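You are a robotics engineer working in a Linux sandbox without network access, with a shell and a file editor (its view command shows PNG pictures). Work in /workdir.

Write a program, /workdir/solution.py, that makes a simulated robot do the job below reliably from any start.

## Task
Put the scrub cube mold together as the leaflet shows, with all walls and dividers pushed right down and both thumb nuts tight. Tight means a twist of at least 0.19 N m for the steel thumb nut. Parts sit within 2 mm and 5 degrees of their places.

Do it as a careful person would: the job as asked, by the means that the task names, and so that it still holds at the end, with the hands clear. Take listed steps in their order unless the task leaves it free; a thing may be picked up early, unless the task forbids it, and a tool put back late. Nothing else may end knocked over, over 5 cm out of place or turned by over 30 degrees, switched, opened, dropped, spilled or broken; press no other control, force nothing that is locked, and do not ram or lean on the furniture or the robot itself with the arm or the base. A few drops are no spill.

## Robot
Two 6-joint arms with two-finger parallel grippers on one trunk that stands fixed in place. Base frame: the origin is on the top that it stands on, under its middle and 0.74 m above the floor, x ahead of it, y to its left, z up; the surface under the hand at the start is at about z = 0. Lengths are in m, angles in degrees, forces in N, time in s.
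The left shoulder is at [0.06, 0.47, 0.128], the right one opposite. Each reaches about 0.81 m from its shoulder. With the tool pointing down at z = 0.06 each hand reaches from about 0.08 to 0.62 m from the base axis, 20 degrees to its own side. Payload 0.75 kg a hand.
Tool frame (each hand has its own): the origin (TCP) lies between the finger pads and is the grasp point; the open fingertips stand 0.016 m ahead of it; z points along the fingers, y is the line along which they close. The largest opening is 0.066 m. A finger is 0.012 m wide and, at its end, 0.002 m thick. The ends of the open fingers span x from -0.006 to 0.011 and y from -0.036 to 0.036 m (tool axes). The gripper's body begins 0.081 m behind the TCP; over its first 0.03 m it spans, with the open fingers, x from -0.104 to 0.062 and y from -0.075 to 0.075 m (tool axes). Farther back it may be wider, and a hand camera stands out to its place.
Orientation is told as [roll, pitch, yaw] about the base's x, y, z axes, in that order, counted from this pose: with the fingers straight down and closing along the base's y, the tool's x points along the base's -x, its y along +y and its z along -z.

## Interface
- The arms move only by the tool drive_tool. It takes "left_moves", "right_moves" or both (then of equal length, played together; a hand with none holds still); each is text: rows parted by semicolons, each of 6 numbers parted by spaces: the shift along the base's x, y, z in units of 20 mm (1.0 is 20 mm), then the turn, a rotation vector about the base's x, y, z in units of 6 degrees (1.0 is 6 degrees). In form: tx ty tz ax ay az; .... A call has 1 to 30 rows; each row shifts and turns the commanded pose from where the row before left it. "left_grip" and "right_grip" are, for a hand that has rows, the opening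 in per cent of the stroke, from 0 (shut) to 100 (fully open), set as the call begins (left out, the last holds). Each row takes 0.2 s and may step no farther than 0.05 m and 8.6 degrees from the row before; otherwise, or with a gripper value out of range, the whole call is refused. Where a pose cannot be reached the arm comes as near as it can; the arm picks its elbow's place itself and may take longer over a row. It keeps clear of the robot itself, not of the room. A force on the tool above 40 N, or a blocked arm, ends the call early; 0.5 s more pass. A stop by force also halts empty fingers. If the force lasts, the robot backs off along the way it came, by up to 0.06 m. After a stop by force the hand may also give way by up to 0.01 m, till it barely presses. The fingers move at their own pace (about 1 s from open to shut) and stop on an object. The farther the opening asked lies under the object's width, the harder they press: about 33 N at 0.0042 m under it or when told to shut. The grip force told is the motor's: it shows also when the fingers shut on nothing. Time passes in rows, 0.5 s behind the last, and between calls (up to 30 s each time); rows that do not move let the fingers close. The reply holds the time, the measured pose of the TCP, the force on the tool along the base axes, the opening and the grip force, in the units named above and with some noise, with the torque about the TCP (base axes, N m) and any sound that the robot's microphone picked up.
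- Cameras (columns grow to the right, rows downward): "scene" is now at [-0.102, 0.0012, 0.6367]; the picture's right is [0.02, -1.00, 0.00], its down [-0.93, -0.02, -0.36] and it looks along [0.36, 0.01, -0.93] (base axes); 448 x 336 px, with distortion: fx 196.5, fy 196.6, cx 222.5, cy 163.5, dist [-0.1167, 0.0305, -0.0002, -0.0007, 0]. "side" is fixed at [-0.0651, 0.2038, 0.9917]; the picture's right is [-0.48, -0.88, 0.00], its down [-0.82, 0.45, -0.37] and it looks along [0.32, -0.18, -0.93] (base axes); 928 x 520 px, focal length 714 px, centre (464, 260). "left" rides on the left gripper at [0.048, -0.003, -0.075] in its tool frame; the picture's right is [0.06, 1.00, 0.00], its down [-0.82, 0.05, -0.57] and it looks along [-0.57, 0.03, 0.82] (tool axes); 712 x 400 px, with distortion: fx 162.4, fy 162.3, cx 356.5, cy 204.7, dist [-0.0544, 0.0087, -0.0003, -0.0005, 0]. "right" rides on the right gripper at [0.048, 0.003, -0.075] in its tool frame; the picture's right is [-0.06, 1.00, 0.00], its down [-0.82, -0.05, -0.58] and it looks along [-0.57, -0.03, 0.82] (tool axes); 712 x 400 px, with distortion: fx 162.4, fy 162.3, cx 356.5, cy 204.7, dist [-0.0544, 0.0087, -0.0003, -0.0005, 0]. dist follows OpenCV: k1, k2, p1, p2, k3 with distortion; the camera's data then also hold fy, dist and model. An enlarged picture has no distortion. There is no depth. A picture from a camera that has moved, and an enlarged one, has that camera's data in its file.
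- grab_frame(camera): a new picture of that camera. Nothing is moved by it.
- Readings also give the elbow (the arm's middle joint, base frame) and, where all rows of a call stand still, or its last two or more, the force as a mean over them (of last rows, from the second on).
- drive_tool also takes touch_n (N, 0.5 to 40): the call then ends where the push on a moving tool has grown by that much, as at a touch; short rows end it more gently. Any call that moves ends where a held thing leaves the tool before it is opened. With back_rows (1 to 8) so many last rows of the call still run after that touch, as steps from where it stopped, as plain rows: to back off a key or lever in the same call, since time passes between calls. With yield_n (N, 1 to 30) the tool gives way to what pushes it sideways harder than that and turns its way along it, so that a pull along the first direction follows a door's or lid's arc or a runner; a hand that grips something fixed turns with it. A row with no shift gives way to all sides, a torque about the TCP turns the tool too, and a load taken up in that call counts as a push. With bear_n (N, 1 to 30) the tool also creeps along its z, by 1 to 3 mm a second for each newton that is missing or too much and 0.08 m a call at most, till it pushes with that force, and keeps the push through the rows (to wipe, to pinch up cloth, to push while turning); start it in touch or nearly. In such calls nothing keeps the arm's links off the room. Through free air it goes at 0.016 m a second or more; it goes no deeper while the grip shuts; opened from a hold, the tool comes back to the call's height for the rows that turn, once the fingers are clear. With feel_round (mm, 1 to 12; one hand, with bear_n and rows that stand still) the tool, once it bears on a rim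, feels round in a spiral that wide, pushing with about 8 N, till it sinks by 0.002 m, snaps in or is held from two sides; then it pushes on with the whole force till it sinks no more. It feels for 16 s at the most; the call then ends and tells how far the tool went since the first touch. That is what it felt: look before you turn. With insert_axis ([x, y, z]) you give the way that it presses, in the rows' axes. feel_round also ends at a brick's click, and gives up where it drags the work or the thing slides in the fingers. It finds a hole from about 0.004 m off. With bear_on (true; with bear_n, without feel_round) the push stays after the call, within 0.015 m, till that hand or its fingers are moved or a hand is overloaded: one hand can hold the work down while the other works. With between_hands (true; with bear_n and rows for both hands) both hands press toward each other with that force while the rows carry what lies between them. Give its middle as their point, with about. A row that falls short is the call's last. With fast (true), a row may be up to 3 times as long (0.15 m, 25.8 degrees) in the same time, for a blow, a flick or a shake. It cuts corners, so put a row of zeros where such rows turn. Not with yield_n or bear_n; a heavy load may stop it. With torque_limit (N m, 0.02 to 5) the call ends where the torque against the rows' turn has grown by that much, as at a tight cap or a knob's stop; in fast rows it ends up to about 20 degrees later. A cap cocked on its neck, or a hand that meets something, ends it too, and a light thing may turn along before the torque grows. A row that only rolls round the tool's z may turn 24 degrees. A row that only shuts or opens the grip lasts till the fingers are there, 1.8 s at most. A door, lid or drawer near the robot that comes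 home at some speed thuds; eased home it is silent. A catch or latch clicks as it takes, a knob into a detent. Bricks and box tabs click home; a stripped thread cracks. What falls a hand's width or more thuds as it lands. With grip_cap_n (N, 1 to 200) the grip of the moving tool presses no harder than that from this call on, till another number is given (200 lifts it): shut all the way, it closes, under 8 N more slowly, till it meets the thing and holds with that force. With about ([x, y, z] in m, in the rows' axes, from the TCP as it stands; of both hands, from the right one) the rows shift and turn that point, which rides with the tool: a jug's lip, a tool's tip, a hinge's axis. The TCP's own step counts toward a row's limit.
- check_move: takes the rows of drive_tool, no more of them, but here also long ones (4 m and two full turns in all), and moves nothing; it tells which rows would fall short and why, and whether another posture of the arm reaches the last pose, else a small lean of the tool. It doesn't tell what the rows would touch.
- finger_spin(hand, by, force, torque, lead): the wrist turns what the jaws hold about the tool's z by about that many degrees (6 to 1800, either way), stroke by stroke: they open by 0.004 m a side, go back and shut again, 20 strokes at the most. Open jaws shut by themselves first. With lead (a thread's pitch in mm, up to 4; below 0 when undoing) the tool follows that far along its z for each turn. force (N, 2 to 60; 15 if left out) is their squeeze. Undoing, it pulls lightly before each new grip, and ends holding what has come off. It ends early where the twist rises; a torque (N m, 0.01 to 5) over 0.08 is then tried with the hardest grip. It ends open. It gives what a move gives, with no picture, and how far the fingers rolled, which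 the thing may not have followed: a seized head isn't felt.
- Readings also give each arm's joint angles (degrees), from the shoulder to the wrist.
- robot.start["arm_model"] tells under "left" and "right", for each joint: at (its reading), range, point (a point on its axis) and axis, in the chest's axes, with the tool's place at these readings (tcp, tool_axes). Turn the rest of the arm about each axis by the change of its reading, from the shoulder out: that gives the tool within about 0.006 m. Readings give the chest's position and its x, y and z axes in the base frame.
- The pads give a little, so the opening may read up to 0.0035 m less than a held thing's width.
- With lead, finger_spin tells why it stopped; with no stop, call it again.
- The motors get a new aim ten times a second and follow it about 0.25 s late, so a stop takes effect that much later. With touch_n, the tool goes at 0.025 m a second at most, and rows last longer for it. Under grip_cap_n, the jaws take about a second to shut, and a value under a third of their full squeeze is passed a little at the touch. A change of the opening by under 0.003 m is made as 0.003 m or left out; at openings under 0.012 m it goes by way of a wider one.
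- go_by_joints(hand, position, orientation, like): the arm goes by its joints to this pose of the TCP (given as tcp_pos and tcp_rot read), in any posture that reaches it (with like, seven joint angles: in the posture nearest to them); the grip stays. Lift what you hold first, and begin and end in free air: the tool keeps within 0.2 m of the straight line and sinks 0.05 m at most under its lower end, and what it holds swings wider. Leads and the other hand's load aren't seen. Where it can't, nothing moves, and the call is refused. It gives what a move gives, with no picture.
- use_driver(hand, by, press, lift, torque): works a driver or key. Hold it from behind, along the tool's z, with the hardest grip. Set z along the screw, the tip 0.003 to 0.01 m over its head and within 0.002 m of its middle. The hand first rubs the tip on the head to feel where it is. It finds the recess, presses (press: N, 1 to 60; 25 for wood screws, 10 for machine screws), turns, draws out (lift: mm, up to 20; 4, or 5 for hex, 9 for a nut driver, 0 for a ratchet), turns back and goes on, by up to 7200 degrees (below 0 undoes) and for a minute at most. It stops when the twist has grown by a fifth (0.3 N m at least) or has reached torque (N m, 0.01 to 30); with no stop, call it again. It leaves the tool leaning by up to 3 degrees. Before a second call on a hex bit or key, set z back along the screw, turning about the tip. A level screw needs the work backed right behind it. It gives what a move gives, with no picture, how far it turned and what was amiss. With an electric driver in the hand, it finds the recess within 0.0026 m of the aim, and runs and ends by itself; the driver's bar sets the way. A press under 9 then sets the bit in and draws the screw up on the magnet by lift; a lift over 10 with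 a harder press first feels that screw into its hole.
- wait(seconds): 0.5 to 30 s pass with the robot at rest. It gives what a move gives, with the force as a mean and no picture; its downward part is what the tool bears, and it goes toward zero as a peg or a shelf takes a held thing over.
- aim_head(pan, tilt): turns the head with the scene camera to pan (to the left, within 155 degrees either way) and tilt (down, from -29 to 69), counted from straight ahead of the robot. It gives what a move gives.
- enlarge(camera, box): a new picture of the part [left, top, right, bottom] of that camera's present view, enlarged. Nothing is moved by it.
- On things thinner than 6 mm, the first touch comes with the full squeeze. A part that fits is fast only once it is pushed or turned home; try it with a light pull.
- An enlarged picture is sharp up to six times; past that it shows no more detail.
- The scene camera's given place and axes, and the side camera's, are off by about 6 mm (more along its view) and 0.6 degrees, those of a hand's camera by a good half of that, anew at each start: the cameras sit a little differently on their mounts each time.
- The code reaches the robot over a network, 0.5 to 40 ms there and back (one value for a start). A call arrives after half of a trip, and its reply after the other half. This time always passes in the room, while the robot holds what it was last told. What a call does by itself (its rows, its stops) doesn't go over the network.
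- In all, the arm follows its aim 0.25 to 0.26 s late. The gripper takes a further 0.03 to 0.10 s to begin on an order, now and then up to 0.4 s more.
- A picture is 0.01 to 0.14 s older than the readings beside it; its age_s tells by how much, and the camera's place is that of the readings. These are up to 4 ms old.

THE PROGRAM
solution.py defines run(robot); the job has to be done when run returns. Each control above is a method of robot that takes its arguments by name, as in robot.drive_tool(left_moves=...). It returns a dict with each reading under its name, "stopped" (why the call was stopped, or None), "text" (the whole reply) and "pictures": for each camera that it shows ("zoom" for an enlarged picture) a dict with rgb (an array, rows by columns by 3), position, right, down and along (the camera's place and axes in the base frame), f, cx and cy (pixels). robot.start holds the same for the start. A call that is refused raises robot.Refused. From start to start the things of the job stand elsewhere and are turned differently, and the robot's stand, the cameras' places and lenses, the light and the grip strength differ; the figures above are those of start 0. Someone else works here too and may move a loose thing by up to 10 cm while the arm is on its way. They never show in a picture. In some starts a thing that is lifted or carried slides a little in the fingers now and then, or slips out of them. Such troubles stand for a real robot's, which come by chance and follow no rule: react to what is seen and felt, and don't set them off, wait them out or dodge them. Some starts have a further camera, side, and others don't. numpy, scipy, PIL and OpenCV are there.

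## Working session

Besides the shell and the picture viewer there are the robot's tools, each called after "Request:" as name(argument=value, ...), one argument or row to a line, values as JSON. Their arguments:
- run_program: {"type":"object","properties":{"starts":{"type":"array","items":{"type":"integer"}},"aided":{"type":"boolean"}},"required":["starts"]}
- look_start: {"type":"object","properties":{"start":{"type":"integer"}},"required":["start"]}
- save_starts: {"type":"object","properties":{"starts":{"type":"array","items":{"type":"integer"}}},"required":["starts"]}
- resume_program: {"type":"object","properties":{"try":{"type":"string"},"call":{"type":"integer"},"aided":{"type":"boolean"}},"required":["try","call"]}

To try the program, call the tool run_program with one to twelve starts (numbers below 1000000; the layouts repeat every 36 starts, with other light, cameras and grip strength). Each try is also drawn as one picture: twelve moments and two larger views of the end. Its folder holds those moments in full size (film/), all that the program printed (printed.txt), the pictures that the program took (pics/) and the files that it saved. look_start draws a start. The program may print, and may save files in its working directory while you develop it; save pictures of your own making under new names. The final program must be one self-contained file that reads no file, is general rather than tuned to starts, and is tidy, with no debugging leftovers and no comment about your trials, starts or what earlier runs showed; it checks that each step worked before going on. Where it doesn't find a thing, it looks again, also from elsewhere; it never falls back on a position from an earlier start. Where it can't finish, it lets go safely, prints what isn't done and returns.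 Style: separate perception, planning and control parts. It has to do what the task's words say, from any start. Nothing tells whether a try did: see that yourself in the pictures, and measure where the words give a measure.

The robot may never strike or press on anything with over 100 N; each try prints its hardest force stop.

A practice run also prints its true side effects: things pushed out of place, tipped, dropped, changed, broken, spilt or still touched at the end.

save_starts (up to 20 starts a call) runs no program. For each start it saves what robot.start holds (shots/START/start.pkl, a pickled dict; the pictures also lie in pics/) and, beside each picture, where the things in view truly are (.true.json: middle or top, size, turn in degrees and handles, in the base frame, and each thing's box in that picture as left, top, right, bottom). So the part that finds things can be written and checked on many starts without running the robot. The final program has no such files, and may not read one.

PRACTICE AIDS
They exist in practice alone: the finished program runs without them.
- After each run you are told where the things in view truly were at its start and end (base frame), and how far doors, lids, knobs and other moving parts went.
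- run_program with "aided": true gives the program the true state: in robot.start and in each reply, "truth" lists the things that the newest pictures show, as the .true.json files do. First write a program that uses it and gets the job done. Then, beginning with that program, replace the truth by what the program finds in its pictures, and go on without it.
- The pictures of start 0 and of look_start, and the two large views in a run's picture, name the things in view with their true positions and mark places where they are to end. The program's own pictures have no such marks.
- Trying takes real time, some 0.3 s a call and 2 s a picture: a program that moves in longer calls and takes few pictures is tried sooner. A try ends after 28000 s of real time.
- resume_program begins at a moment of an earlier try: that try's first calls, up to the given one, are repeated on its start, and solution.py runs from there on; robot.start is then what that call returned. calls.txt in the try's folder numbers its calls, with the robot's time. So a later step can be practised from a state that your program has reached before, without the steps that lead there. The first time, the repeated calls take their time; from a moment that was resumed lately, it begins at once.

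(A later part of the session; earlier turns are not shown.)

```bash
cd /workdir; cat src/40_survey.py
```

```text
# ======================================================================
# Perception: finding things with the scene camera
# ======================================================================

WORK_AREA = ((-0.1, 0.62), (-0.5, 0.65))
ON_ITS_SIDE = turn(X * np.pi / 2)


def outline_contrast(view, painted, centres, half_axes, margin):
    """For boxes at the centres: how much more of the paint lies just inside their outlines than just outside."""
    pixels, depth = view.project(centres)
    spans = view.project(centres[:, None] + half_axes)[0] - pixels[:, None]
    normals = unit(spans[..., ::-1] * [1, -1])
    middles = np.sign((normals @ spans.transpose(0, 2, 1)).round(6)) @ spans
    rim = middles[:, :, None] + np.linspace(-0.8, 0.8, 5)[:, None] * spans[:, :, None]
    outward = (normals * (margin * view.f / depth)[:, None, None])[:, :, None]
    contrast = 0
    for side, sense in itertools.product((1, -1), repeat=2):
        spots = (pixels[:, None, None] + side * (rim - sense * outward)).reshape(len(centres), -1, 2)
        contrast += sense * cv2.remap(painted, spots.astype(np.float32), None, cv2.INTER_LINEAR)
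    weights = np.sqrt(np.linalg.norm(spans, axis=2))
    return (contrast.reshape(-1, 3, 5).mean(2) * weights).sum(1) / (2 * weights.sum(1))


def table_grid(spacing):
    return np.stack(np.meshgrid(*(np.arange(*span, spacing) for span in WORK_AREA), [0.0]), -1).reshape(-1, 3)


def board_colour(view, base):
    around = apply(base.pose, np.c_[circle(0, 0, 0.115, 24), np.zeros(24)])
    return np.percentile(view.colours(view.project(around)[0][None])[0], 70, axis=0)


def paint_map(view, shape, board_rgb):
    balanced = (view.image + 20) / (board_rgb + 20) * 220 - 20
    return np.max([likeness(balanced, ranges) for ranges in BALANCED_PAINTS[shape]], axis=0).astype(np.float32) ** 4


def dimmed(view, painted, bodies, share):
    """The paint, with only that share of it left where known bodies are seen."""
    shares = np.ones_like(painted)
    for body in bodies:
        cv2.fillConvexPoly(shares, cv2.convexHull(view.project(body.corners())[0].astype(np.int32)), share)
    return shares * painted


def values_at(view, image, points):
    """The values of a one-channel image where the view shows the points."""
    return map_coordinates(image, view.project(points)[0].T[::-1], order=1, mode="nearest")


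def paint_around(view, painted, points, radius):
    pixels, depth = view.project(points)
    around = cv2.GaussianBlur(painted, (0, 0), radius * view.f / np.median(depth))
    return values_at(view, around, points) * view.shows(pixels)


def most_painted(view, painted, points, radius, most):
    """Indices of the points that have the most paint around them."""
    amount = paint_around(view, painted, points, radius)
    return np.argsort(-amount)[:np.clip(np.sum(amount > 0.12), 1, most)]


def paint_patches(view, painted, size, rests, ground, count):
    """The likeliest poses of a box of that size and paint, resting on the ground in one of the given ways."""
    margin, found = 0.035 * size[0], []
    yaws = np.arange(0, 180, 4) * DEG
    for rest in rests:
        centres = ground(table_grid(margin)) + Z * (np.abs(rest[2]) @ size / 2)
        centres = centres[most_painted(view, painted, centres, 0.3 * np.median(size), 5500)]
        rotations = [turn(Z * yaw) @ rest for yaw in yaws]
        scores = np.array([outline_contrast(view, painted, centres, (r * size / 2).T, margin) for r in rotations])
        for _ in range(count):
            yaw, spot = np.unravel_index(scores.argmax(), scores.shape)
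            found.append((scores[yaw, spot], pose(centres[spot], rotations[yaw])))
            scores[:, np.all(np.abs((centres - centres[spot]) @ rotations[yaw]) < size / 2 + 0.012, axis=1)] = 0
    return [at for score, at in sorted(found, key=lambda entry: -entry[0])[:count] if score > 0.15]


def base_guesses(view, painted, size_mm, above_foot_mm):
    """Poses of the base on the board, from the paint of a slab of it."""
    size, low = np.array(size_mm) * MM, above_foot_mm * MM
    patches = paint_patches(view, painted, size, [np.eye(3)], lambda grid: grid + Z * (BOARD.size[2] + low), 3)
    return [shifted(at, -Z * (low + size[2] / 2)) for at in patches]


def best_spots(points, scores, count):
    """The points with the highest scores, a nut's width apart."""
    for _ in range(count):
        spot = points[scores.argmax()]
        scores = scores * (np.linalg.norm(points - spot, axis=1) > 0.022)
        yield spot


def nut_guesses(paints, kit, count):
    """Poses of nuts, from spots that the views show darker than all round them, best with the paint there."""
    tops, scores = kit.ground(table_grid(2 * MM)) + Z * NUT.size[2], 0
    for view, painted in paints.items():
        brightness = view.image.mean(2) + 20
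        ring = [tops + [x, y, 0] for x, y in circle(0, 0, 5.5 * MM, 8)]
        darkness = 1 - values_at(view, brightness, tops) / np.min([values_at(view, brightness, r) for r in ring], 0)
        paint = np.sort([values_at(view, painted, r) for r in ring], axis=0)[:3].mean(0)
        scores = scores + np.clip(darkness, 0, 0.3) * (0.3 + paint)
    return [pose(top - Z * NUT.size[2] / 2) for top in best_spots(tops, scores, count)]


def rolled_nut_guesses(views, kit, count):
    """Poses of nuts on their rims, from spots where the views show many corners."""
    centres, scores = kit.ground(table_grid(2 * MM)) + Z * NUT.size[0] / 2, 0
    for view in views:
        corners = np.sqrt(np.clip(cv2.cornerMinEigenVal(np.log(view.image.mean(2) + 20), 5), 0, 0.08 ** 2))
        scores = scores + paint_around(view, dimmed(view, corners, kit.bodies(), 0.5), centres, 0.006)
    spots = best_spots(centres, scores * kit.board.covers(centres, 0.06), count)
    return [pose(spot, turn(Z * yaw * DEG) @ ON_ITS_SIDE) for spot in spots for yaw in range(0, 180, 20)]


def tumbled_guesses(paints, size, board, count):
    """Poses of a box that lies anyhow over the board, from its paint in several views, by a random search."""
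    def scores(centres, rotations, margin):
        half_axes = (rotations * size / 2).transpose(0, 2, 1)
        return sum(outline_contrast(view, painted, centres, half_axes, margin) for view, painted in paints.items())

    random, grid, kept, tries = np.random.default_rng(0), table_grid(0.008), 200, 30
    grid = np.concatenate([grid[board.covers(grid, 0.02)] + Z * height for height in np.arange(0.01, 0.1, 0.008)])
    chances = sum(paint_around(view, painted, grid, 0.012) for view, painted in paints.items()) ** 4 + 1e-9
    centres = random.choice(grid, 30000, p=chances / chances.sum())
    rotations = Rotation.from_quat(random.normal(size=(len(centres), 4))).as_matrix()
    best = np.argsort(-scores(centres, rotations, 0.01))[:kept]
    for scale in np.geomspace(1, 0.15, 16):
        steps = random.normal(size=(kept, tries, 6)) * np.linspace(0, scale, tries)[:, None]
        centres = (centres[best, None] + 0.012 * steps[..., :3]).reshape(-1, 3)
        rotations = np.repeat(rotations[best], tries, 0) @ turn(steps[..., 3:].reshape(-1, 3) * [0.6, 0.25, 0.25])
        fits = scores(centres, rotations, 0.002 + 0.006 * scale)
        best = np.arange(kept) * tries + fits.reshape(kept, tries).argmax(1)
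    found = []
    for index in best[np.argsort(-fits[best])]:
        at = pose(centres[index], rotations[index] @ turn(X * np.pi * (rotations[index][2, 2] < 0)))
        if all(np.abs(np.diag(apart)).min() < np.cos(14 * DEG) or norm(apart[:3, 3]) > 0.012
               for apart in (inverse(other) @ at for other in found)):
            found.append(at)
    return found[:count]


def part_guesses(paints, overview, shape, kit, count):
    """Poses at which to look for so many parts, the likeliest first."""
    if shape is NUT:
        rolled = rolled_nut_guesses(paints, kit, count + 1) if len(paints) > 1 else []
        return rolled + nut_guesses(paints, kit, 2 * count + 6)
    alike = [body for body in kit.bodies() if body.shape is shape or (shape, body.shape) == (SHORT_WALL, LONG_WALL)]
    unknown = dimmed(overview, paints[overview], alike, 0)
    level = paint_patches(overview, unknown, shape.size, [np.eye(3), ON_ITS_SIDE], kit.ground, 2 * count + 6)
    if len(paints) == 1:
        return level
    paints = {view: dimmed(view, painted, alike, 0.5) for view, painted in paints.items()}
    return tumbled_guesses(paints, shape.size, kit.board, 4 + 3 * count) + level


def board_guesses(view, painted, base):
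    """Poses of the board, with its y toward its far edge: squarely under the base, or where its paint is."""
    painted = cv2.morphologyEx(painted, cv2.MORPH_OPEN, np.ones((5, 5)))
    painted = cv2.morphologyEx(np.pad(painted, 40), cv2.MORPH_CLOSE, np.ones((71, 71)))[40:-40, 40:-40]
    patches = paint_patches(view, painted, BOARD.size, [np.eye(3)], lambda grid: grid, 1)
    tops = [base.pose] + [shifted(at, Z * BOARD.size[2] / 2) for at in patches]
    return [at @ flat_pose(x, y, 0, np.pi * (at[0, 1] < 0))
            for at in tops for x, y in itertools.product((0, 0.033, -0.033), repeat=2)]


class Survey:
    """Finds the kit from the head: by colour in a wide picture, then by edges in close ones."""
    AIMS = ((15, 62), (45, 66), (-20, 62))

    def __init__(self, robot):
        self.robot, self.correction = robot, np.eye(4)
        self.aim = self.lens = self.board_rgb = None

    def picture(self, points, most=6.0):
        view = enlarged(self.robot, "scene", self.lens, apply(inverse(camera_pose(self.lens)), points), most)
        view.pose = view.pose @ self.correction
        return view

    def overviews(self):
        """A wide picture from one aim of the head after another."""
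        for aim in self.AIMS:
            if aim != self.aim:
                self.robot.aim_head(pan=aim[0], tilt=aim[1])
                self.aim, self.lens = aim, self.robot.grab_frame(camera="scene")["pictures"]["scene"]
            yield self.picture(apply(camera_pose(self.lens), [Z]), 1.7)

    def painted(self, view, shape):
        return paint_map(view, shape, self.board_rgb)

    def find_kit(self):
        """Finds the base by its bright liner, the board under it, and by them the camera's true height and tilt."""
        for overview in self.overviews():
            for at in base_guesses(overview, (overview.image.min(2) / 255) ** 2, (176, 101, 1), 18.5):
                base = Body(BASE, at)
                close = self.picture(base.corners(), 5)
                if first_confirmed([match_edges([close], [base], [], [on_surface([base], 6, 3)])]):
                    board = self.find_board(base, overview)
                    if board and self.correct_camera([overview, close], base, board):
                        return Kit(base, board)
        return None

    def find_board(self, base, overview):
        self.board_rgb = board_colour(overview, base)
        boards = [Body(BOARD, at) for at in board_guesses(overview, self.painted(overview, BOARD), base)]
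        matches = [match_edges([overview], [board], [], [on_surface([board], 14, 2.5)]) for board in boards]
        return max(matches, key=lambda match: match.support).found if matches else None

    def correct_camera(self, views, base, board):
        camera = Freedom(views, base.centre, spread(0, [0.8, 0.8, 0]))
        camera.root[:3, 2] = 0.012 * unit(views[0].pose[:3, 3] - base.centre)
        match = match_edges(views, [base, board], [], [camera, on_surface([base], 1, 0.4), on_surface([board], 3, 0.5)])
        if match.support_of(board) < 0.6:
            return False
        match.adopt()
        self.correction = inverse(camera_pose(self.lens)) @ views[0].pose
        return True

    def find_mold(self, kit):
        """Finds the base again, with all that sits in it."""
        mold, last = kit.mold(), kit.base.pose
        for overview in self.overviews():
            for at in [last] + base_guesses(overview, self.painted(overview, BASE), (200, 160, 15), 0):
                move = at @ flat_pose(0, 0, 0, np.pi * (at[:3, 0] @ last[:3, 0] < 0)) @ inverse(last)
                twins = [Body(body.shape, move @ body.pose) for body in mold]
                view = self.picture(twins[0].corners(), 5)
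                if first_confirmed([match_edges([view], twins, [], [on_surface(twins, 6, 3)])]):
                    for body, twin in zip(mold, twins):
                        body.pose = twin.pose
                    first_confirmed([match_edges([overview], [kit.board], mold, [on_surface([kit.board], 3, 1)])])
                    return True
        return False

    def examine(self, shape, guess, kit, more_views):
        """The best match of the part near the guess: resting level or not, and either way round."""
        view, matches = self.picture(Body(shape, guess).corners()), []
        on_edge, axes = shape.thin and guess[2, 2] > 0.99, turn(Z * heading(guess[:3, 0]))
        level = spread([3, 3, 0.3], [1.2 if on_edge else 0.2, 0.2, 3], axes)
        free = spread(3, [1.2 if on_edge else 5, 5, 5], axes)
        free[:3, 2] = 0.012 * unit(view.pose[:3, 3] - guess[:3, 3])
        for flip, root in itertools.product(mistakable_turns(Body(shape, guess)), (level, free)):
            part = Body(shape, guess @ flip)
            match = match_edges([view, *more_views], [part], kit.bodies(), [Freedom([part], part.centre, root)])
            sunk = max(body.depths(match.found.corners()).max() for body in [kit.board, *kit.mold()])
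            unusual = int(root is free) + (part.pose[2, 2] < -0.5) + 3 * max(sunk / MM - 1, 0)
            matches.append((match.support - 0.03 * unusual, match))
        return max(matches, key=lambda entry: entry[0])[1]

    def find_parts(self, kit, shape, count, hints=(), more_views=()):
        """Finds that many loose parts of a shape anew; hints are poses worth a look.
        With more views, from the hands, it also finds a part that has tumbled."""
        earlier = [part for part in kit.loose if part.shape is shape]
        kit.loose = [part for part in kit.loose if part not in earlier]
        matches, found = [], []
        for overview in self.overviews():
            paints = {view: paint_map(view, shape, board_colour(view, kit.base)) for view in more_views}
            paints[overview] = self.painted(overview, shape)
            guesses = [*hints, *part_guesses(paints, overview, shape, kit, count)]
            for tried, guess in enumerate(guesses, 1):
                matches.append(self.examine(shape, guess, kit, more_views))
                found = distinct_parts(matches, kit)[:count]
                if tried >= max(len(guesses) - 6, 2 * count) and len(found) == count and found[-1].support > 0.8:
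                    break
            if len(found) == count:
                break
        kit.loose += [likelier_way_up(match.found, kit.board, earlier) for match in found]


def likelier_way_up(part, board, earlier):
    """A short wall on its side looks the same either way up. It is taken to point as it did
    before it fell or, if that is not known, to have fallen away from the board."""
    top = part.pose[:3, 2]
    if part.shape is SHORT_WALL and abs(top[2]) < 0.7:
        before = min(earlier, key=lambda other: norm(other.centre - part.centre), default=None)
        if (part.pose[:3, 0] @ before.pose[:3, 0] if before else top @ (part.centre - board.centre)) < 0:
            part.pose = part.pose @ pose(rotation=turn(Y * np.pi))
    return part


def distinct_parts(matches, kit):
    """The confirmed matches, best first, leaving out those that would stand in a better one or in a placed part."""
    found, taken = [], list(kit.placed)
    for match in sorted(matches, key=lambda candidate: -candidate.support):
        part = match.found
        room = part.shape.size / 2 + 0.008
        clashes = [np.all(np.abs(apply(inverse(a.pose), b.centre)) < room)
                   for other in taken if other.shape is part.shape for a, b in ((part, other), (other, part))]
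        if match.support > CONFIRMED + 0.04 and match.count > 24 and not any(clashes):
            found.append(match)
            taken.append(part)
    return found
```

```bash
cd /workdir; cat src/42_sight.py src/45_plan.py
```

```text
# ======================================================================
# Perception: close looks with the hands' cameras
# ======================================================================

def wide_view(arm):
    return arm.picture(apply(arm.hand, [(0.085, 0, 0.04), (-0.1, 0, 0)]))


def measure_fingers(arm):
    """Corrects the camera's place on the hand by where it sees the fingertips."""
    shape = finger_shape(arm.opening)
    view = arm.picture(apply(arm.hand, shape.edges[:, 0]), 3)
    fingers = Body(shape, arm.hand)
    loose = Freedom([fingers], fingers.centre, spread([2.5, 2.5, 4], 0.3, view.pose[:3, :3]))
    match = match_edges([view], [fingers], [], [loose])
    if match.support > CONFIRMED:
        arm.mount = inverse(match.moved[fingers].pose) @ view.pose
    return match.support > CONFIRMED


def measure_hand(arm, kit):
    """Tells the arm's calibration where the hand is against the base and the board."""
    view, hand = wide_view(arm), arm.body()
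    hand_loose = Freedom([view, hand], hand.centre, arm.calibration.doubt(arm.joints))
    match = match_edges([view], [kit.base, kit.board], kit.loose + [hand],
                        [hand_loose, on_surface([kit.board], 0.3, 0.05)])
    if match.support > CONFIRMED:
        match.adopt()
        arm.calibration.learn(arm.joints, hand.pose, match.covariance(hand_loose))
    return match.support > CONFIRMED


def squared(hold):
    """The hold nearest to this one in which the part lies flat between the pads."""
    across = hold[:3, np.argmax(np.abs(hold[1, :3]))]
    hold = motion(np.r_[0, 0, 0, np.cross(across * np.sign(across[1]), Y)], PAD) @ hold
    return shifted(hold, -Y * hold[1, 3])


def side_views(watchers, hands, kit, part):
    """Other cameras' views of a part over the mold, as far as the mold confirms where those cameras are."""
    def confirmed(view):
        return first_confirmed(match_edges([view], kit.mold(), kit.loose + hands,
                                           [Freedom([view], kit.base.centre, spread(shift, 0.4))]) for shift in (3, 8))

    views = [watcher.picture(np.concatenate([kit.base.corners(), part.corners()]), 6) for watcher in watchers]
    return list(filter(confirmed, views))


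def measure_hold(arm, kit, views):
    """Measures how the part sits in the fingers; it may have slid or swivelled."""
    hand, part = arm.body(), arm.part
    pad, axes = apply(hand.pose, PAD), hand.pose[:3, :3]

    def fit(doubt_mm, sunk_mm=0, swivel_deg=0):
        slip = motion(np.r_[-Z * sunk_mm * MM, axes[:, 1] * swivel_deg * DEG], pad)
        part.pose = slip @ hand.pose @ arm.steady_hold
        root = spread([doubt_mm, 0.5, doubt_mm], [0.7, 1.3 * doubt_mm, 0.6], axes)
        return match_edges(views, [part], [hand, *kit.placed], [Freedom([part], pad, root)])

    best = fit(0.7)
    for sunk, swivel in ((0, 0), (7, 0), (14, 0), (0, 12), (0, -12), (0, 26), (0, -26)):
        if best.support < (0.82 if swivel else 0.9 if sunk else 0.96):
            slid = fit(3.5, sunk, swivel)
            best = slid if slid.support > best.support + 0.04 else best
    if best.support > CONFIRMED:
        arm.hold = inverse(hand.pose) @ best.found.pose
        change = step_between(arm.steady_hold, squared(arm.hold))
        if norm(change[:3]) > 1.2 * MM or norm(change[3:]) > 1.2 * DEG:
            arm.steady_hold = squared(arm.hold)
    arm.load()
    return best.support > CONFIRMED


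def measure_mold(arm, kit, view):
    """Measures the mold, with all that sits in it, against the hand."""
    hand, mold = arm.body(), kit.mold()
    others = kit.loose + [hand]
    set_level(mold, kit.board.centre[2], hand.centre)
    return first_confirmed(
        match_edges([view], mold, others, [Freedom(mold, hand.centre, spread([shift, shift, 0.9], [0.3, 0.3, angle]))])
        for shift, angle in ((1, 0.4), (4, 3)))


def measure_play(arm, kit, view):
    """Measures where each placed part sits within its play."""
    for part, place in kit.placed.items():
        part.pose = kit.base.pose @ place
    mold = kit.mold()
    freedoms = [on_surface([part], 0.35, 0.12, 0.1) for part in kit.placed]
    freedoms.append(Freedom(mold, arm.hand[:3, 3], spread(0.5, 0.2)))
    match = match_edges([view], mold, kit.loose + [arm.body()], freedoms, guesses=0)
    match.adopt()
    return match


def close_view(arm, part, margin):
    return arm.picture(np.concatenate([part.corners() + side * margin for side in (X, -X, Y, -Y)]), 4)


def match_part(views, part, others, shift_mm, turn_deg):
    """shift_mm and turn_deg are the doubts along the part's own axes."""
    root = spread(shift_mm, turn_deg, part.pose[:3, :3])
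    return match_edges(views, [part], others, [Freedom([part], part.centre, root)])


def measure_part(views, part, others, shift_mm, turn_deg):
    return first_confirmed(match_part(views, part, others, np.multiply(shift_mm, scale), np.multiply(turn_deg, scale))
                           for scale in (1, 2))


def is_other_way_round(views, part, others):
    """Whether a half turn of the part fits the views clearly better; if so, its pose is put right."""
    turned = [Body(part.shape, part.pose @ flip) for flip in mistakable_turns(part)]
    matches = [match_part(views, body, others, 2.5, 2) for body in turned]
    best = max(matches, key=lambda match: match.support)
    if best.support < max(matches[0].support + 0.06, CONFIRMED):
        return False
    part.pose = best.found.pose
    return True


# ======================================================================
# Planning: the leaflet's steps, and how each part is taken
# ======================================================================

class Step:
    """A step of the leaflet, in mm: the part's places on the base, the heights above them
    at which it can catch on something, and where it is pinched."""

    def __init__(self, shape, places, height, ledges, grip_at, grip_depth):
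        self.shape, self.ledges = shape, np.array(ledges) * MM
        self.entry = self.ledges[0]
        self.places = [flat_pose(x * MM, y * MM, height * MM, yaw * DEG) for x, y, yaw in places]
        self.grip_points, self.grip_depth = [X * x * MM + Z * shape.size[2] / 2 for x in grip_at], grip_depth * MM
        self.in_grooves = shape not in (LONG_WALL, NUT)

    def free_places(self, kit):
        return [place for place in self.places
                if not any(np.allclose(place[:3, 3], seat[:3, 3]) for seat in kit.placed.values())]

    def has_entered(self, part, seat):
        """Whether the part is on its stud or in its grooves, on the way down to the seat."""
        offset = inverse(seat) @ part.pose
        in_line = offset[2, 2] > np.cos(12 * DEG) and (self.shape is NUT or offset[0, 0] > np.cos(12 * DEG))
        higher_end = offset[2, 3] + abs(offset[2, 0]) * self.shape.size[0] / 2
        return in_line and norm(offset[:2, 3]) < 5 * MM and higher_end < self.entry - 3 * MM


STEPS = [
    Step(LONG_WALL, [(0, 63, 0), (0, -63, 180)], 35.5, (52.5, 40, 4, 0), [17.5, -17.5], 16),
    Step(SHORT_WALL, [(74.5, 0, -90), (-74.5, 0, 90)], 37.5, (36, 0), [0, -35, 35], 16),
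    Step(NUT, [(17.5, 66, 0), (-17.5, -66, 0)], 63.5, (12.5, 5.5), [0], 6),
    Step(LONG_DIVIDER, [(0, 17.5, 0), (0, -17.5, 0)], 41.5, (36, 0), [-13, 13], 15),
    Step(SHORT_DIVIDER, [(35, 0, 90), (0, 0, 90), (-35, 0, 90)], 41.5, (36, 22, 0), [0], 15),
]
HAND_OUTLINE = np.array([(-125, 22, -110), (-125, -22, -110), (-102, 22, -83), (-102, -22, -83), (62, 0, -75),
                         *itertools.product((-30, 30), (-77, 77), [-76])]) * MM
FINGER_SECTIONS = np.array([(16, 2, -2, 9), (12, 3, -3, 10), (0, 9, -8, 12), (-10, 13, -12, 14), (-20, 17, -16, 16),
                            (-30, 21, -20, 20), (-42, 28, -30, 28)]) * MM      # z, thickness, back, front
FULL_REACH = 0.597
NUT_IN_HAND = np.array([1.0, 0, 13.5]) * MM      # on the pads, and close to the wrist's axis
HANDS_APART = 0.039                              # along a part that both hands hold


def same_looks(shape):
    """The turns about its upright axis that leave a part as it was."""
    count = {NUT: 12, LONG_DIVIDER: 2, SHORT_DIVIDER: 2}.get(shape, 1)
    return [flat_pose(0, 0, 0, 2 * np.pi * k / count) for k in range(count)]


def quarters_fallen(part):
    """By how many quarter turns about its length the part's z would come to point most nearly up."""
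    return round(np.arctan2(-part.pose[2, 1], part.pose[2, 2]) / (np.pi / 2))


def resting_turn(part):
    return pose(rotation=turn(X * quarters_fallen(part) * np.pi / 2))


def pinch(point, depth, yaw, lean=0.0, pad=PAD):
    """The pose of a hand whose pads reach that deep past a point on a part's top."""
    return downward(point, yaw) @ pose(rotation=turn(Y * lean)) @ pose(Z * depth - pad)


def pinches(point, depth, narrow=False):
    """Poses of the hand, with their costs, whose tapering fingers pass a part's top evenly about the point.
    Leaning lengthens the reach; in a narrow place the fingers then have to pinch less deep."""
    for yaw, lean in itertools.product((0, np.pi), range(-35, 31, 5)):
        less = narrow * max(abs(lean + 5) - 25, 0) * 0.4 * MM
        hand = pinch(point - X * np.cos(yaw) * 1.3 * MM, depth - less, yaw, lean * DEG)
        yield hand, (lean / (14 if lean > 0 else 10)) ** 2


def grips(step, point):
    """Poses of the hand in the part's frame by which it can be put in, with their costs."""
    if step.shape is NUT:
        return [(pinch(point, step.grip_depth, yaw * DEG, 0, NUT_IN_HAND), 0) for yaw in range(0, 360, 15)]
    off_centre = norm(point - step.grip_points[0]) > 0.03
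    narrow = step.shape is SHORT_DIVIDER or off_centre
    return [(grip, cost + 3 * off_centre) for grip, cost in pinches(point, step.grip_depth, narrow)]


def pinched_width(shape, grip):
    return shape.size[np.argmax(np.abs(grip[:3, 1]))]


def opening_for(width):
    return width + (0.02 if width < 0.03 else 0.014)


def finger_room(width):
    """Points of the room that the fingers need to open round that width and close on it, section by section."""
    return np.array([[(x, side * y, z) for x in np.linspace(back, front, 7)
                      for y in np.linspace(width / 2 + 2 * MM, opening_for(width) / 2 + thick, 5)]
                     for side in (1, -1) for z, thick, back, front in FINGER_SECTIONS])


def posture_cost(arm, kit, hand, outline=HAND_OUTLINE):
    """How awkward a pose of the hand is: arm stretched, joints near their ends, hand near the leaflet
    or so near the arm's own foot or the head's post that the robot holds it back."""
    stretch = arm.stretch(hand)
    if stretch > FULL_REACH:
        return np.inf
    joints = arm.joints_for(hand)
    room = np.minimum(joints - arm.chain.limits[:, 0], arm.chain.limits[:, 1] - joints).min()
    if room < 4 * DEG or norm(step_between(arm.calibration.hand(joints), hand)) > 1e-3:
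        return np.inf
    _, y, z = apply(inverse(kit.board.pose) @ hand, outline).T
    near_leaflet = (y - BOARD.size[1] / 2 - 0.4 * z).max()
    x, y, z = (apply(arm.chain.forward(joints)[0], outline) - arm.chain.points[1]).T
    near_foot = (np.interp(z, [-0.028, 0.007], [0.137, 0.09]) - np.hypot(x, y)).max()
    near_post = 0.06 - np.linalg.norm(apply(hand, outline)[:, :2], axis=1).min()
    excess = np.maximum([stretch - 0.555, near_leaflet, near_foot, near_post], 0) / [0.018, 0.005, 0.004, 0.015]
    return excess @ excess + (10 * DEG / room) ** 2


def taking_cost(arm, kit, part, grip):
    """How awkward it is to take the part where it is, with what would be in the open hand's way
    and how like the grip is to those that have been tried there."""
    hand, fingers = part.pose @ grip, finger_room(pinched_width(part.shape, grip))
    outline = np.concatenate([*fingers, HAND_OUTLINE])
    depths = np.max([body.depths(apply(hand, outline)) for body in [kit.board, *kit.bodies(but=[part])]], axis=0)
    deepest = np.maximum.reduceat(depths, np.arange(0, len(outline), fingers.shape[1]))
    hits = np.clip(deepest / MM + 1, 0, 5).sum()
    changes = [step_between(hand, tried) / np.repeat([0.02, 25 * DEG], 3) for tried in arm.tried_grips]
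    repeats = sum(4 * np.exp(-change @ change) for change in changes)
    tips = fingers[fingers[..., 2] > -0.025]
    return posture_cost(arm, kit, shifted(hand, Z * 0.012), np.r_[tips, HAND_OUTLINE]) + hits + repeats


class Offer:
    """How one arm takes up a fallen part, and the pose in which it holds it out to the other arm."""

    def __init__(self, grip=None, meeting=None, cost=np.inf):
        self.grip, self.meeting, self.cost = grip, meeting, cost


def giving_grips(part, x, side):
    """Grips from above on a fallen part, with their costs, that do not lean away from that side.
    A shallow one serves where something lies beside the part."""
    resting = resting_turn(part)
    height = np.abs(resting[:3, 2]) @ part.shape.size
    for most, extra in ((0.016, 0), (0.001, 4)):
        for grip, cost in pinches(X * x + Z * height / 2, np.clip(height - 4 * MM, 0, most)):
            if side * grip[0, 2] < 0.01 and abs(grip[0, 2]) < 25 * min(height, most):
                yield resting @ grip, cost + extra


def best_offer(giver, kit, part, free_point, side):
    """The giver pinches the part to one side of the point that it leaves free."""
    quarters, best, x = abs(quarters_fallen(part)), Offer(), free_point[0] + side * HANDS_APART
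    if abs(x) > part.shape.size[0] / 2 - 0.012:
        return best
    tipped = pose((0.26, 0, 0.09 + 0.05 * quarters), turn(X * giver.sign * quarters * np.pi / 4))
    for meeting in (tipped, tipped @ flat_pose(0, 0, 0, np.pi)):
        if (meeting @ resting_turn(part))[1, 2] * giver.sign > 0.5:
            for grip, cost in giving_grips(part, x, side):
                cost += taking_cost(giver, kit, part, grip) + posture_cost(giver, kit, meeting @ grip)
                cost += (x / 0.05) ** 2
                best = Offer(grip, meeting, cost) if cost < best.cost else best
    return best


def nut_offer(giver, kit, nut):
    """The giver pinches a fallen nut from beside or below its rim."""
    best = Offer()
    for spin, angle, yaw in itertools.product(same_looks(NUT), range(90, 181, 15), (90, -90)):
        half_way = pose(rotation=turn(-X * giver.sign * angle * DEG / 2))
        grip = spin @ half_way @ half_way @ pinch(np.zeros(3), 2.5 * MM, yaw * DEG)
        meeting = pose((0.26, 0, 0.25)) @ inverse(spin @ half_way)
        slant = norm((nut.pose @ grip)[:3, 2] + Z)
        if slant < 20 * DEG:
            cost = taking_cost(giver, kit, nut, grip) + posture_cost(giver, kit, meeting @ grip)
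            cost += 2 * slant + (1 - grip[2, 0]) * (1 - grip[2, 2])
            best = Offer(grip, meeting, cost) if cost < best.cost else best
    return best


def takings(arm, other, kit, step, part):
    """The ways in which the arm can come to hold the part: grip, cost and the other arm's offer if one is needed."""
    if part.shape is NUT and part.pose[2, 2] < 0.7:
        offer = nut_offer(other, kit, part)
        for grip, _ in grips(step, step.grip_points[0]):
            if offer.cost < np.inf and abs(grip[:3, 1] @ offer.grip[:3, 1]) < 0.1:
                yield grip, offer.cost + posture_cost(arm, kit, offer.meeting @ grip), offer
        return
    for point in step.grip_points:
        if not quarters_fallen(part):
            yield from ((grip, cost + taking_cost(arm, kit, part, grip), None) for grip, cost in grips(step, point))
            continue
        for side in (1, -1):
            offer = best_offer(other, kit, part, point, side)
            for grip, cost in grips(step, point):
                if offer.cost < np.inf and side * grip[0, 2] > -0.01:
                    yield grip, cost + offer.cost + posture_cost(arm, kit, offer.meeting @ grip), offer


def spare_place(arm, kit, part, grip):
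    """A free place on the table, in front of the board and in reach of both arms, to stand the part on."""
    def cost(at):
        return taking_cost(arm, kit, Body(part.shape, at), grip) + abs(at[1, 3] - 0.05) * 10 + sum(
            Body(part.shape, at).covers(body.corners(), 0.01).sum() for body in kit.bodies(but=[part]))

    middle = apply(inverse(kit.board.pose), X * 0.12)[0]
    y, z = -BOARD.size[1] / 2 - 0.03, part.shape.size[2] / 2 - BOARD.size[2]
    return min((kit.board.pose @ flat_pose(middle + x, y, z, yaw)
                for x in (-0.1, -0.05, 0, 0.05) for yaw in (0, np.pi)), key=cost)


class Move:
    """Which arm takes which part, how, and to which seat. Without a seat, the part is only stood up."""

    def __init__(self, step, part, seat, arm=None, grip=None, offer=None, cost=np.inf):
        self.step, self.part, self.seat = step, part, seat
        self.arm, self.grip, self.offer, self.cost = arm, grip, offer, cost


def best_moves(arms, kit, step, part):
    """The easiest move of the part to each of the free places."""
    ways = [(arm, *way) for arm, other in (arms, arms[::-1]) for way in takings(arm, other, kit, step, part)]
    ways.sort(key=lambda way: way[2])
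    stood_up = [Move(step, part, None, arm, grip, offer, cost + 8) for arm, grip, cost, offer in ways if offer]
    for place in step.free_places(kit):
        best = stood_up[0] if stood_up else Move(step, part, place)
        seats = [place @ spin for spin in same_looks(step.shape)]
        entered = [seat for seat in seats if step.has_entered(part, kit.base.pose @ seat)]
        for (arm, grip, cost, offer), seat in itertools.product(ways, entered or seats):
            if cost < best.cost:
                cost += posture_cost(arm, kit, shifted(kit.base.pose @ seat @ grip, Z * (step.entry + 0.016)))
                best = Move(step, part, seat, arm, grip, offer, cost) if cost < best.cost else best
        best.cost -= 500 * bool(entered)
        yield best


def next_move(arms, kit, step):
    """The first move of the easiest way to share out the step's loose parts. What lies on the mold goes first,
    and walls go first to the outer places, which only one arm reaches."""
    def rank(move):
        outward = 0 if step.shape.thin or move.seat is None else abs((kit.base.pose @ move.seat)[1, 3])
        on_mold = kit.base.covers(move.part.corners()).mean() ** 0.25
        return move.cost - 200 * on_mold - 50 * outward

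    moves = [list(best_moves(arms, kit, step, part)) for part in kit.loose if part.shape is step.shape]
    shares = ([options[place] for options, place in zip(moves, order)]
              for order in itertools.permutations(range(len(step.free_places(kit)))))
    share = min(shares, key=lambda chosen: sum(min(move.cost, 1e3) for move in chosen))
    return min((move for move in share if move.cost < np.inf), key=rank, default=None)


def seat_of(move, kit):
    """Where the part belongs now: parts in grooves follow the walls that take their ends."""
    seat = kit.base.pose @ move.seat
    if not move.step.in_grooves:
        return seat
    half, shifts = move.part.shape.size[0] / 2, []
    walls = [part for part in kit.placed if part.shape in (LONG_WALL, SHORT_WALL)]
    for end in apply(seat, [-X * half, X * half]):
        in_wall = {wall: apply(inverse(kit.base.pose @ kit.placed[wall]), end) for wall in walls
                   if abs(wall.pose[:3, 0] @ seat[:3, 0]) < 0.5}
        wall = min(in_wall, key=lambda candidate: abs(in_wall[candidate][1]))
        shifts.append((apply(wall.pose, in_wall[wall]) - end) @ seat[:3, :3])
    return seat @ flat_pose(*np.mean(shifts, axis=0)[:2], 0, (shifts[1][1] - shifts[0][1]) / (2 * half))
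```

```bash
cd /workdir; cat src/50_arm.py
```

```text
# ======================================================================
# Control: the arms
# ======================================================================

class Chain:
    """An arm's six joints as the robot's own model gives them."""
    USED = [0, 1, 3, 4, 5, 6]

    def __init__(self, model, chest):
        self.zero = np.radians(model["at"])[self.USED]
        self.limits = np.radians(model["range"])[self.USED]
        self.points = np.array(model["point"])[self.USED] + chest
        self.axes = unit(np.array(model["axis"])[self.USED])
        self.tool = pose(np.add(model["tcp"], chest), turn(turn_vector(np.transpose(model["tool_axes"]))))

    def forward(self, joints):
        """The tool's pose and its rate of change with each joint."""
        frame, points, axes = np.eye(4), [], []
        for point, axis, angle in zip(self.points, self.axes, joints - self.zero):
            points.append(apply(frame, point))
            axes.append(frame[:3, :3] @ axis)
            frame = frame @ motion(np.r_[0, 0, 0, axis * angle], point)
        tool = frame @ self.tool
        return tool, np.c_[np.cross(axes, tool[:3, 3] - points), axes].T

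    def solve(self, goal, joints):
        for _ in range(60):
            tool, rates = self.forward(joints)
            change = np.linalg.solve(rates.T @ rates + 1e-6 * np.eye(6), rates.T @ step_between(tool, goal))
            joints = joints + change * min(1, 0.5 / max(norm(change), 1e-9))
            if norm(change) < 1e-6:
                break
        return wrap(joints)


class Lead:
    """How far the motors' aims must lead: the joints sag under the arm's weight and rub against a change."""
    FRICTION = np.array([0.16, 0.39, 0.29, 0.18, 0.24, 0.22]) * DEG

    def __init__(self):
        self.learnt = np.zeros((2, 6))      # what has been lacking hereabouts: always, and in the sense of a change

    @staticmethod
    def cases(change):
        return np.array([np.ones(6), np.tanh(change / (0.05 * DEG))])

    def aim(self, joints, change):
        upper_arm, forearm = np.sin(joints[1]), np.sin(joints[1] + joints[2])
        sag = np.array([0, 0.8 * upper_arm + 0.77 * forearm, 0.46 * forearm, 0, 0, 0]) * DEG
        return joints + ((self.learnt + [-sag, self.FRICTION + 0.32 * np.abs(sag)]) * self.cases(change)).sum(0)

    def learn(self, change, miss):
        self.learnt = np.clip(self.learnt + 0.3 * self.cases(change) * miss, -1.5 * self.FRICTION, 1.5 * self.FRICTION)

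    def forget(self, change):
        self.learnt *= np.exp(-(change / (6 * DEG)) ** 2)


class Calibration:
    """Where the hand truly is for given joint readings, learnt from what its camera sees."""
    JOINTS = np.array([1.5, 1.2, 1.2, 3, 2.5, 3]) * DEG
    WRIST, STAND = spread(0.8, 0.4), spread([7, 7, 3], [0.3, 0.3, 0.8])
    UNEXPLAINED = spread(0.4, 0.12)

    def __init__(self, chain):
        self.chain, self.state, self.sightings = chain, np.zeros(18), []
        self.covariance = np.eye(18)

    def frames(self):
        wrist = stepped(np.eye(4), self.WRIST @ self.state[6:12])
        return motion(self.STAND @ self.state[12:], self.chain.tool[:3, 3]), wrist

    def model(self, joints):
        stand, wrist = self.frames()
        tool, rates = self.chain.forward(joints + self.JOINTS * self.state[:6])
        lever = np.eye(6)
        lever[:3, 3:] = np.cross(np.eye(3), tool[:3, 3] - self.chain.tool[:3, 3]).T
        turned = np.kron(np.eye(2), tool[:3, :3])
        return stand @ tool @ wrist, np.c_[rates * self.JOINTS, turned @ self.WRIST, lever @ self.STAND]

    def hand(self, joints):
        return self.model(joints)[0]

    def tool_for(self, hand):
        stand, wrist = self.frames()
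        return inverse(stand) @ hand @ inverse(wrist)

    def joints_for(self, hand, near):
        return wrap(self.chain.solve(self.tool_for(hand), near) - self.JOINTS * self.state[:6])

    def doubt(self, joints):
        rates = self.model(joints)[1]
        return np.linalg.cholesky(rates @ self.covariance @ rates.T + 6 * self.UNEXPLAINED ** 2)

    def learn(self, joints, hand, covariance):
        whiten = np.linalg.inv(np.linalg.cholesky(4 * covariance + self.UNEXPLAINED ** 2))
        self.sightings.append((joints, hand, whiten))
        for _ in range(2):
            normal, right = np.eye(18), -self.state
            for at, seen, weight in self.sightings:
                expected, rates = self.model(at)
                miss, rates = weight @ step_between(expected, seen), weight @ rates
                trust = 1 / (1 + miss @ miss / 40) if len(self.sightings) > 4 else 1
                normal, right = normal + trust * rates.T @ rates, right + trust * rates.T @ miss
            self.covariance = np.linalg.inv(normal)
            self.state = self.state + self.covariance @ right


class Arm:
    """One arm. Its poses are those of the fingers in the room, not the motors' readings."""
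    STROKE = 0.066
    ROW_UNITS = np.r_[[0.02] * 3, [6 * DEG] * 3]

    def __init__(self, robot, side):
        self.robot, self.side, self.sign = robot, side, 1 if side == "left" else -1
        self.chain = Chain(robot.start["arm_model"][side], robot.start["chest position"])
        self.calibration, self.lead = Calibration(self.chain), Lead()
        self.take_readings(robot.start)
        self.lens = robot.start["pictures"].get(side) or robot.grab_frame(camera=side)["pictures"][side]
        self.told_mount = self.mount = inverse(self.reading) @ camera_pose(self.lens)
        self.command = self.reading
        self.tried_grips = []
        self.part = None
        self.hold = self.steady_hold = None      # the part's pose in the hand: as last seen, and since it last slid

    def take_readings(self, reply):
        angles = Rotation.from_euler("xyz", reply[self.side + "_tcp_rot"], degrees=True).as_matrix()
        self.joints = np.radians(reply[self.side + "_joint angles"])[Chain.USED]
        self.set_reading(pose(reply[self.side + "_tcp_pos"], angles @ DOWNWARD))
        self.opening = reply[self.side + "_width"]
        self.torque = np.array(reply[self.side + "_ft_torque"])

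    def set_reading(self, reading):
        self.reading, self.joints = reading, self.chain.solve(reading, self.joints)

    def call(self, control, **arguments):
        reply = getattr(self.robot, control)(**arguments)
        self.take_readings(reply)
        return reply

    @property
    def hand(self):
        return self.calibration.hand(self.joints)

    def body(self):
        return Body(hand_shape(self.opening), self.hand)

    def load(self):
        self.part.pose = self.hand @ self.hold
        return self.part

    def wrist_from_shoulder(self, hand):
        return apply(hand @ inverse(self.chain.tool), self.chain.points[4]) - self.chain.points[1]

    def stretch(self, hand):
        return norm(self.wrist_from_shoulder(self.calibration.tool_for(hand)))

    def within_reach(self, hand):
        """The pose, drawn toward the shoulder as far as the arm's length asks."""
        wrist = self.wrist_from_shoulder(self.calibration.tool_for(hand))
        excess = norm(wrist[:2]) - np.sqrt(FULL_REACH ** 2 - wrist[2] ** 2)
        return shifted(hand, -unit(wrist * [1, 1, 0]) * max(excess, 0))

    def joints_for(self, hand):
        """The joint readings for a pose, in the posture that the arm had at the start."""
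        swing = wrap(heading(self.wrist_from_shoulder(hand)) - heading(self.wrist_from_shoulder(self.chain.tool)))
        near = self.chain.zero + np.eye(6)[0] * swing * self.chain.axes[0, 2]
        tool, rates = self.chain.forward(near)
        left_over = tool[:3, :3].T @ hand[:3, :3]
        roll = np.arctan2(left_over[1, 0] - left_over[0, 1], left_over[0, 0] + left_over[1, 1])
        near[5] += roll * rates[3:, 5] @ tool[:3, 2]
        return self.calibration.joints_for(hand, near)

    def picture(self, points, most=5.0):
        view = enlarged(self.robot, self.side, self.lens, apply(inverse(self.hand @ self.mount), points), most)
        self.set_reading(view.pose @ inverse(self.told_mount))
        view.pose = self.hand @ self.mount
        return view

    def drive(self, rows, opening=None, **options):
        """Plays the rows; returns why they were stopped, or None."""
        if opening is not None:
            options[self.side + "_grip"] = float(np.clip(100 * opening / self.STROKE, 0, 100))
        for chunk in np.array_split(np.array(rows, float), -(-len(rows) // 30)):
            text = "; ".join(" ".join(f"{number:.5f}" for number in row / self.ROW_UNITS) for row in chunk)
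            stopped = self.call("drive_tool", **{self.side + "_moves": text}, **options)["stopped"]
            if stopped:
                self.command = self.reading
                self.swing(self.joints)
                return stopped
            for row in chunk:
                self.command = stepped(self.command, row)
        return None

    def follow(self, path, **options):
        """Takes the joints through the path, a row for each of its points."""
        changes = np.diff([self.joints, *path], axis=0)
        self.lead.forget(changes.sum(0))
        aims = [self.command] + [self.chain.forward(joints)[0] for joints in map(self.lead.aim, path, changes)]
        rows = []
        for row in map(step_between, aims, aims[1:]):
            count = int(max(norm(row[:3]) / 0.049, norm(row[3:]) / (8.5 * DEG))) + 1
            rows += [row / count] * count
        return self.drive(rows, **options)

    def straight_path(self, start, end, pace):
        """Joints that take the hand along a straight line, turning the way round that the wrist allows."""
        a, b = (self.chain.forward(joints)[0] for joints in (start, end))
        turns = [self.chain.forward(joints)[0] for joints in np.linspace(start, end, 5)]
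        angle = sum(norm(step[3:]) for step in map(step_between, turns, turns[1:]))
        count = int(max(norm(b[:3, 3] - a[:3, 3]) / pace, angle / (7 * DEG))) + 1
        return [self.chain.solve(pose(position, self.chain.forward(joints)[0][:3, :3]), joints) for position, joints
                in zip(np.linspace(a[:3, 3], b[:3, 3], count + 1)[1:], np.linspace(start, end, count + 1)[1:])]

    def go(self, *goals, pace=0.025, free=False, **options):
        """Goes through the goals in straight lines, by pace a row. What a free move misses by is learnt."""
        stops = [self.joints] + [self.joints_for(self.within_reach(goal)) for goal in goals]
        stopped = self.follow([joints for start, end in zip(stops, stops[1:])
                               for joints in self.straight_path(start, end, pace)], **options)
        if free and not stopped:
            self.lead.learn(stops[-1] - stops[-2], stops[-1] - self.joints)
        return stopped

    def miss(self, goal):
        return step_between(self.hand, goal)

    def swing(self, joints):
        """Has the robot take the joints there itself, which also sets its commanded pose afresh."""
        self.lead.forget(joints - self.joints)
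        aim = self.chain.forward(self.lead.aim(joints, joints - self.joints))[0]
        angles = Rotation.from_matrix(aim[:3, :3] @ DOWNWARD).as_euler("xyz", degrees=True)
        try:
            reply = self.call("go_by_joints", hand=self.side, position=aim[:3, 3].tolist(),
                              orientation=angles.tolist(), like=np.insert(np.degrees(joints), 2, 0).tolist())
        except self.robot.Refused:
            return False
        self.command = self.reading if reply["stopped"] else aim
        return not reply["stopped"]

    def swing_to(self, goal):
        """A long way through free air with an empty hand."""
        if not self.swing(self.joints_for(self.within_reach(goal))):
            self.go(goal)

    def roll_wrist(self, angle, pace=23 * DEG, **options):
        """Turns the hand about its own axis; positive is the way that drives a screw home."""
        count = max(1, int(np.ceil(abs(angle) / pace)))
        return self.drive([np.r_[0, 0, 0, self.command[:3, 2] * angle / count]] * count, **options)

    def wrist_room(self, sense):
        """How far the wrist can still roll in that sense."""
        joint_sense = sense * np.sign(self.chain.axes[5] @ self.chain.tool[:3, 2])
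        return float(np.max(joint_sense * (self.chain.limits[5] - self.joints[5])))

    def set_fingers(self, opening):
        self.drive(np.zeros((1, 6)), opening)
```

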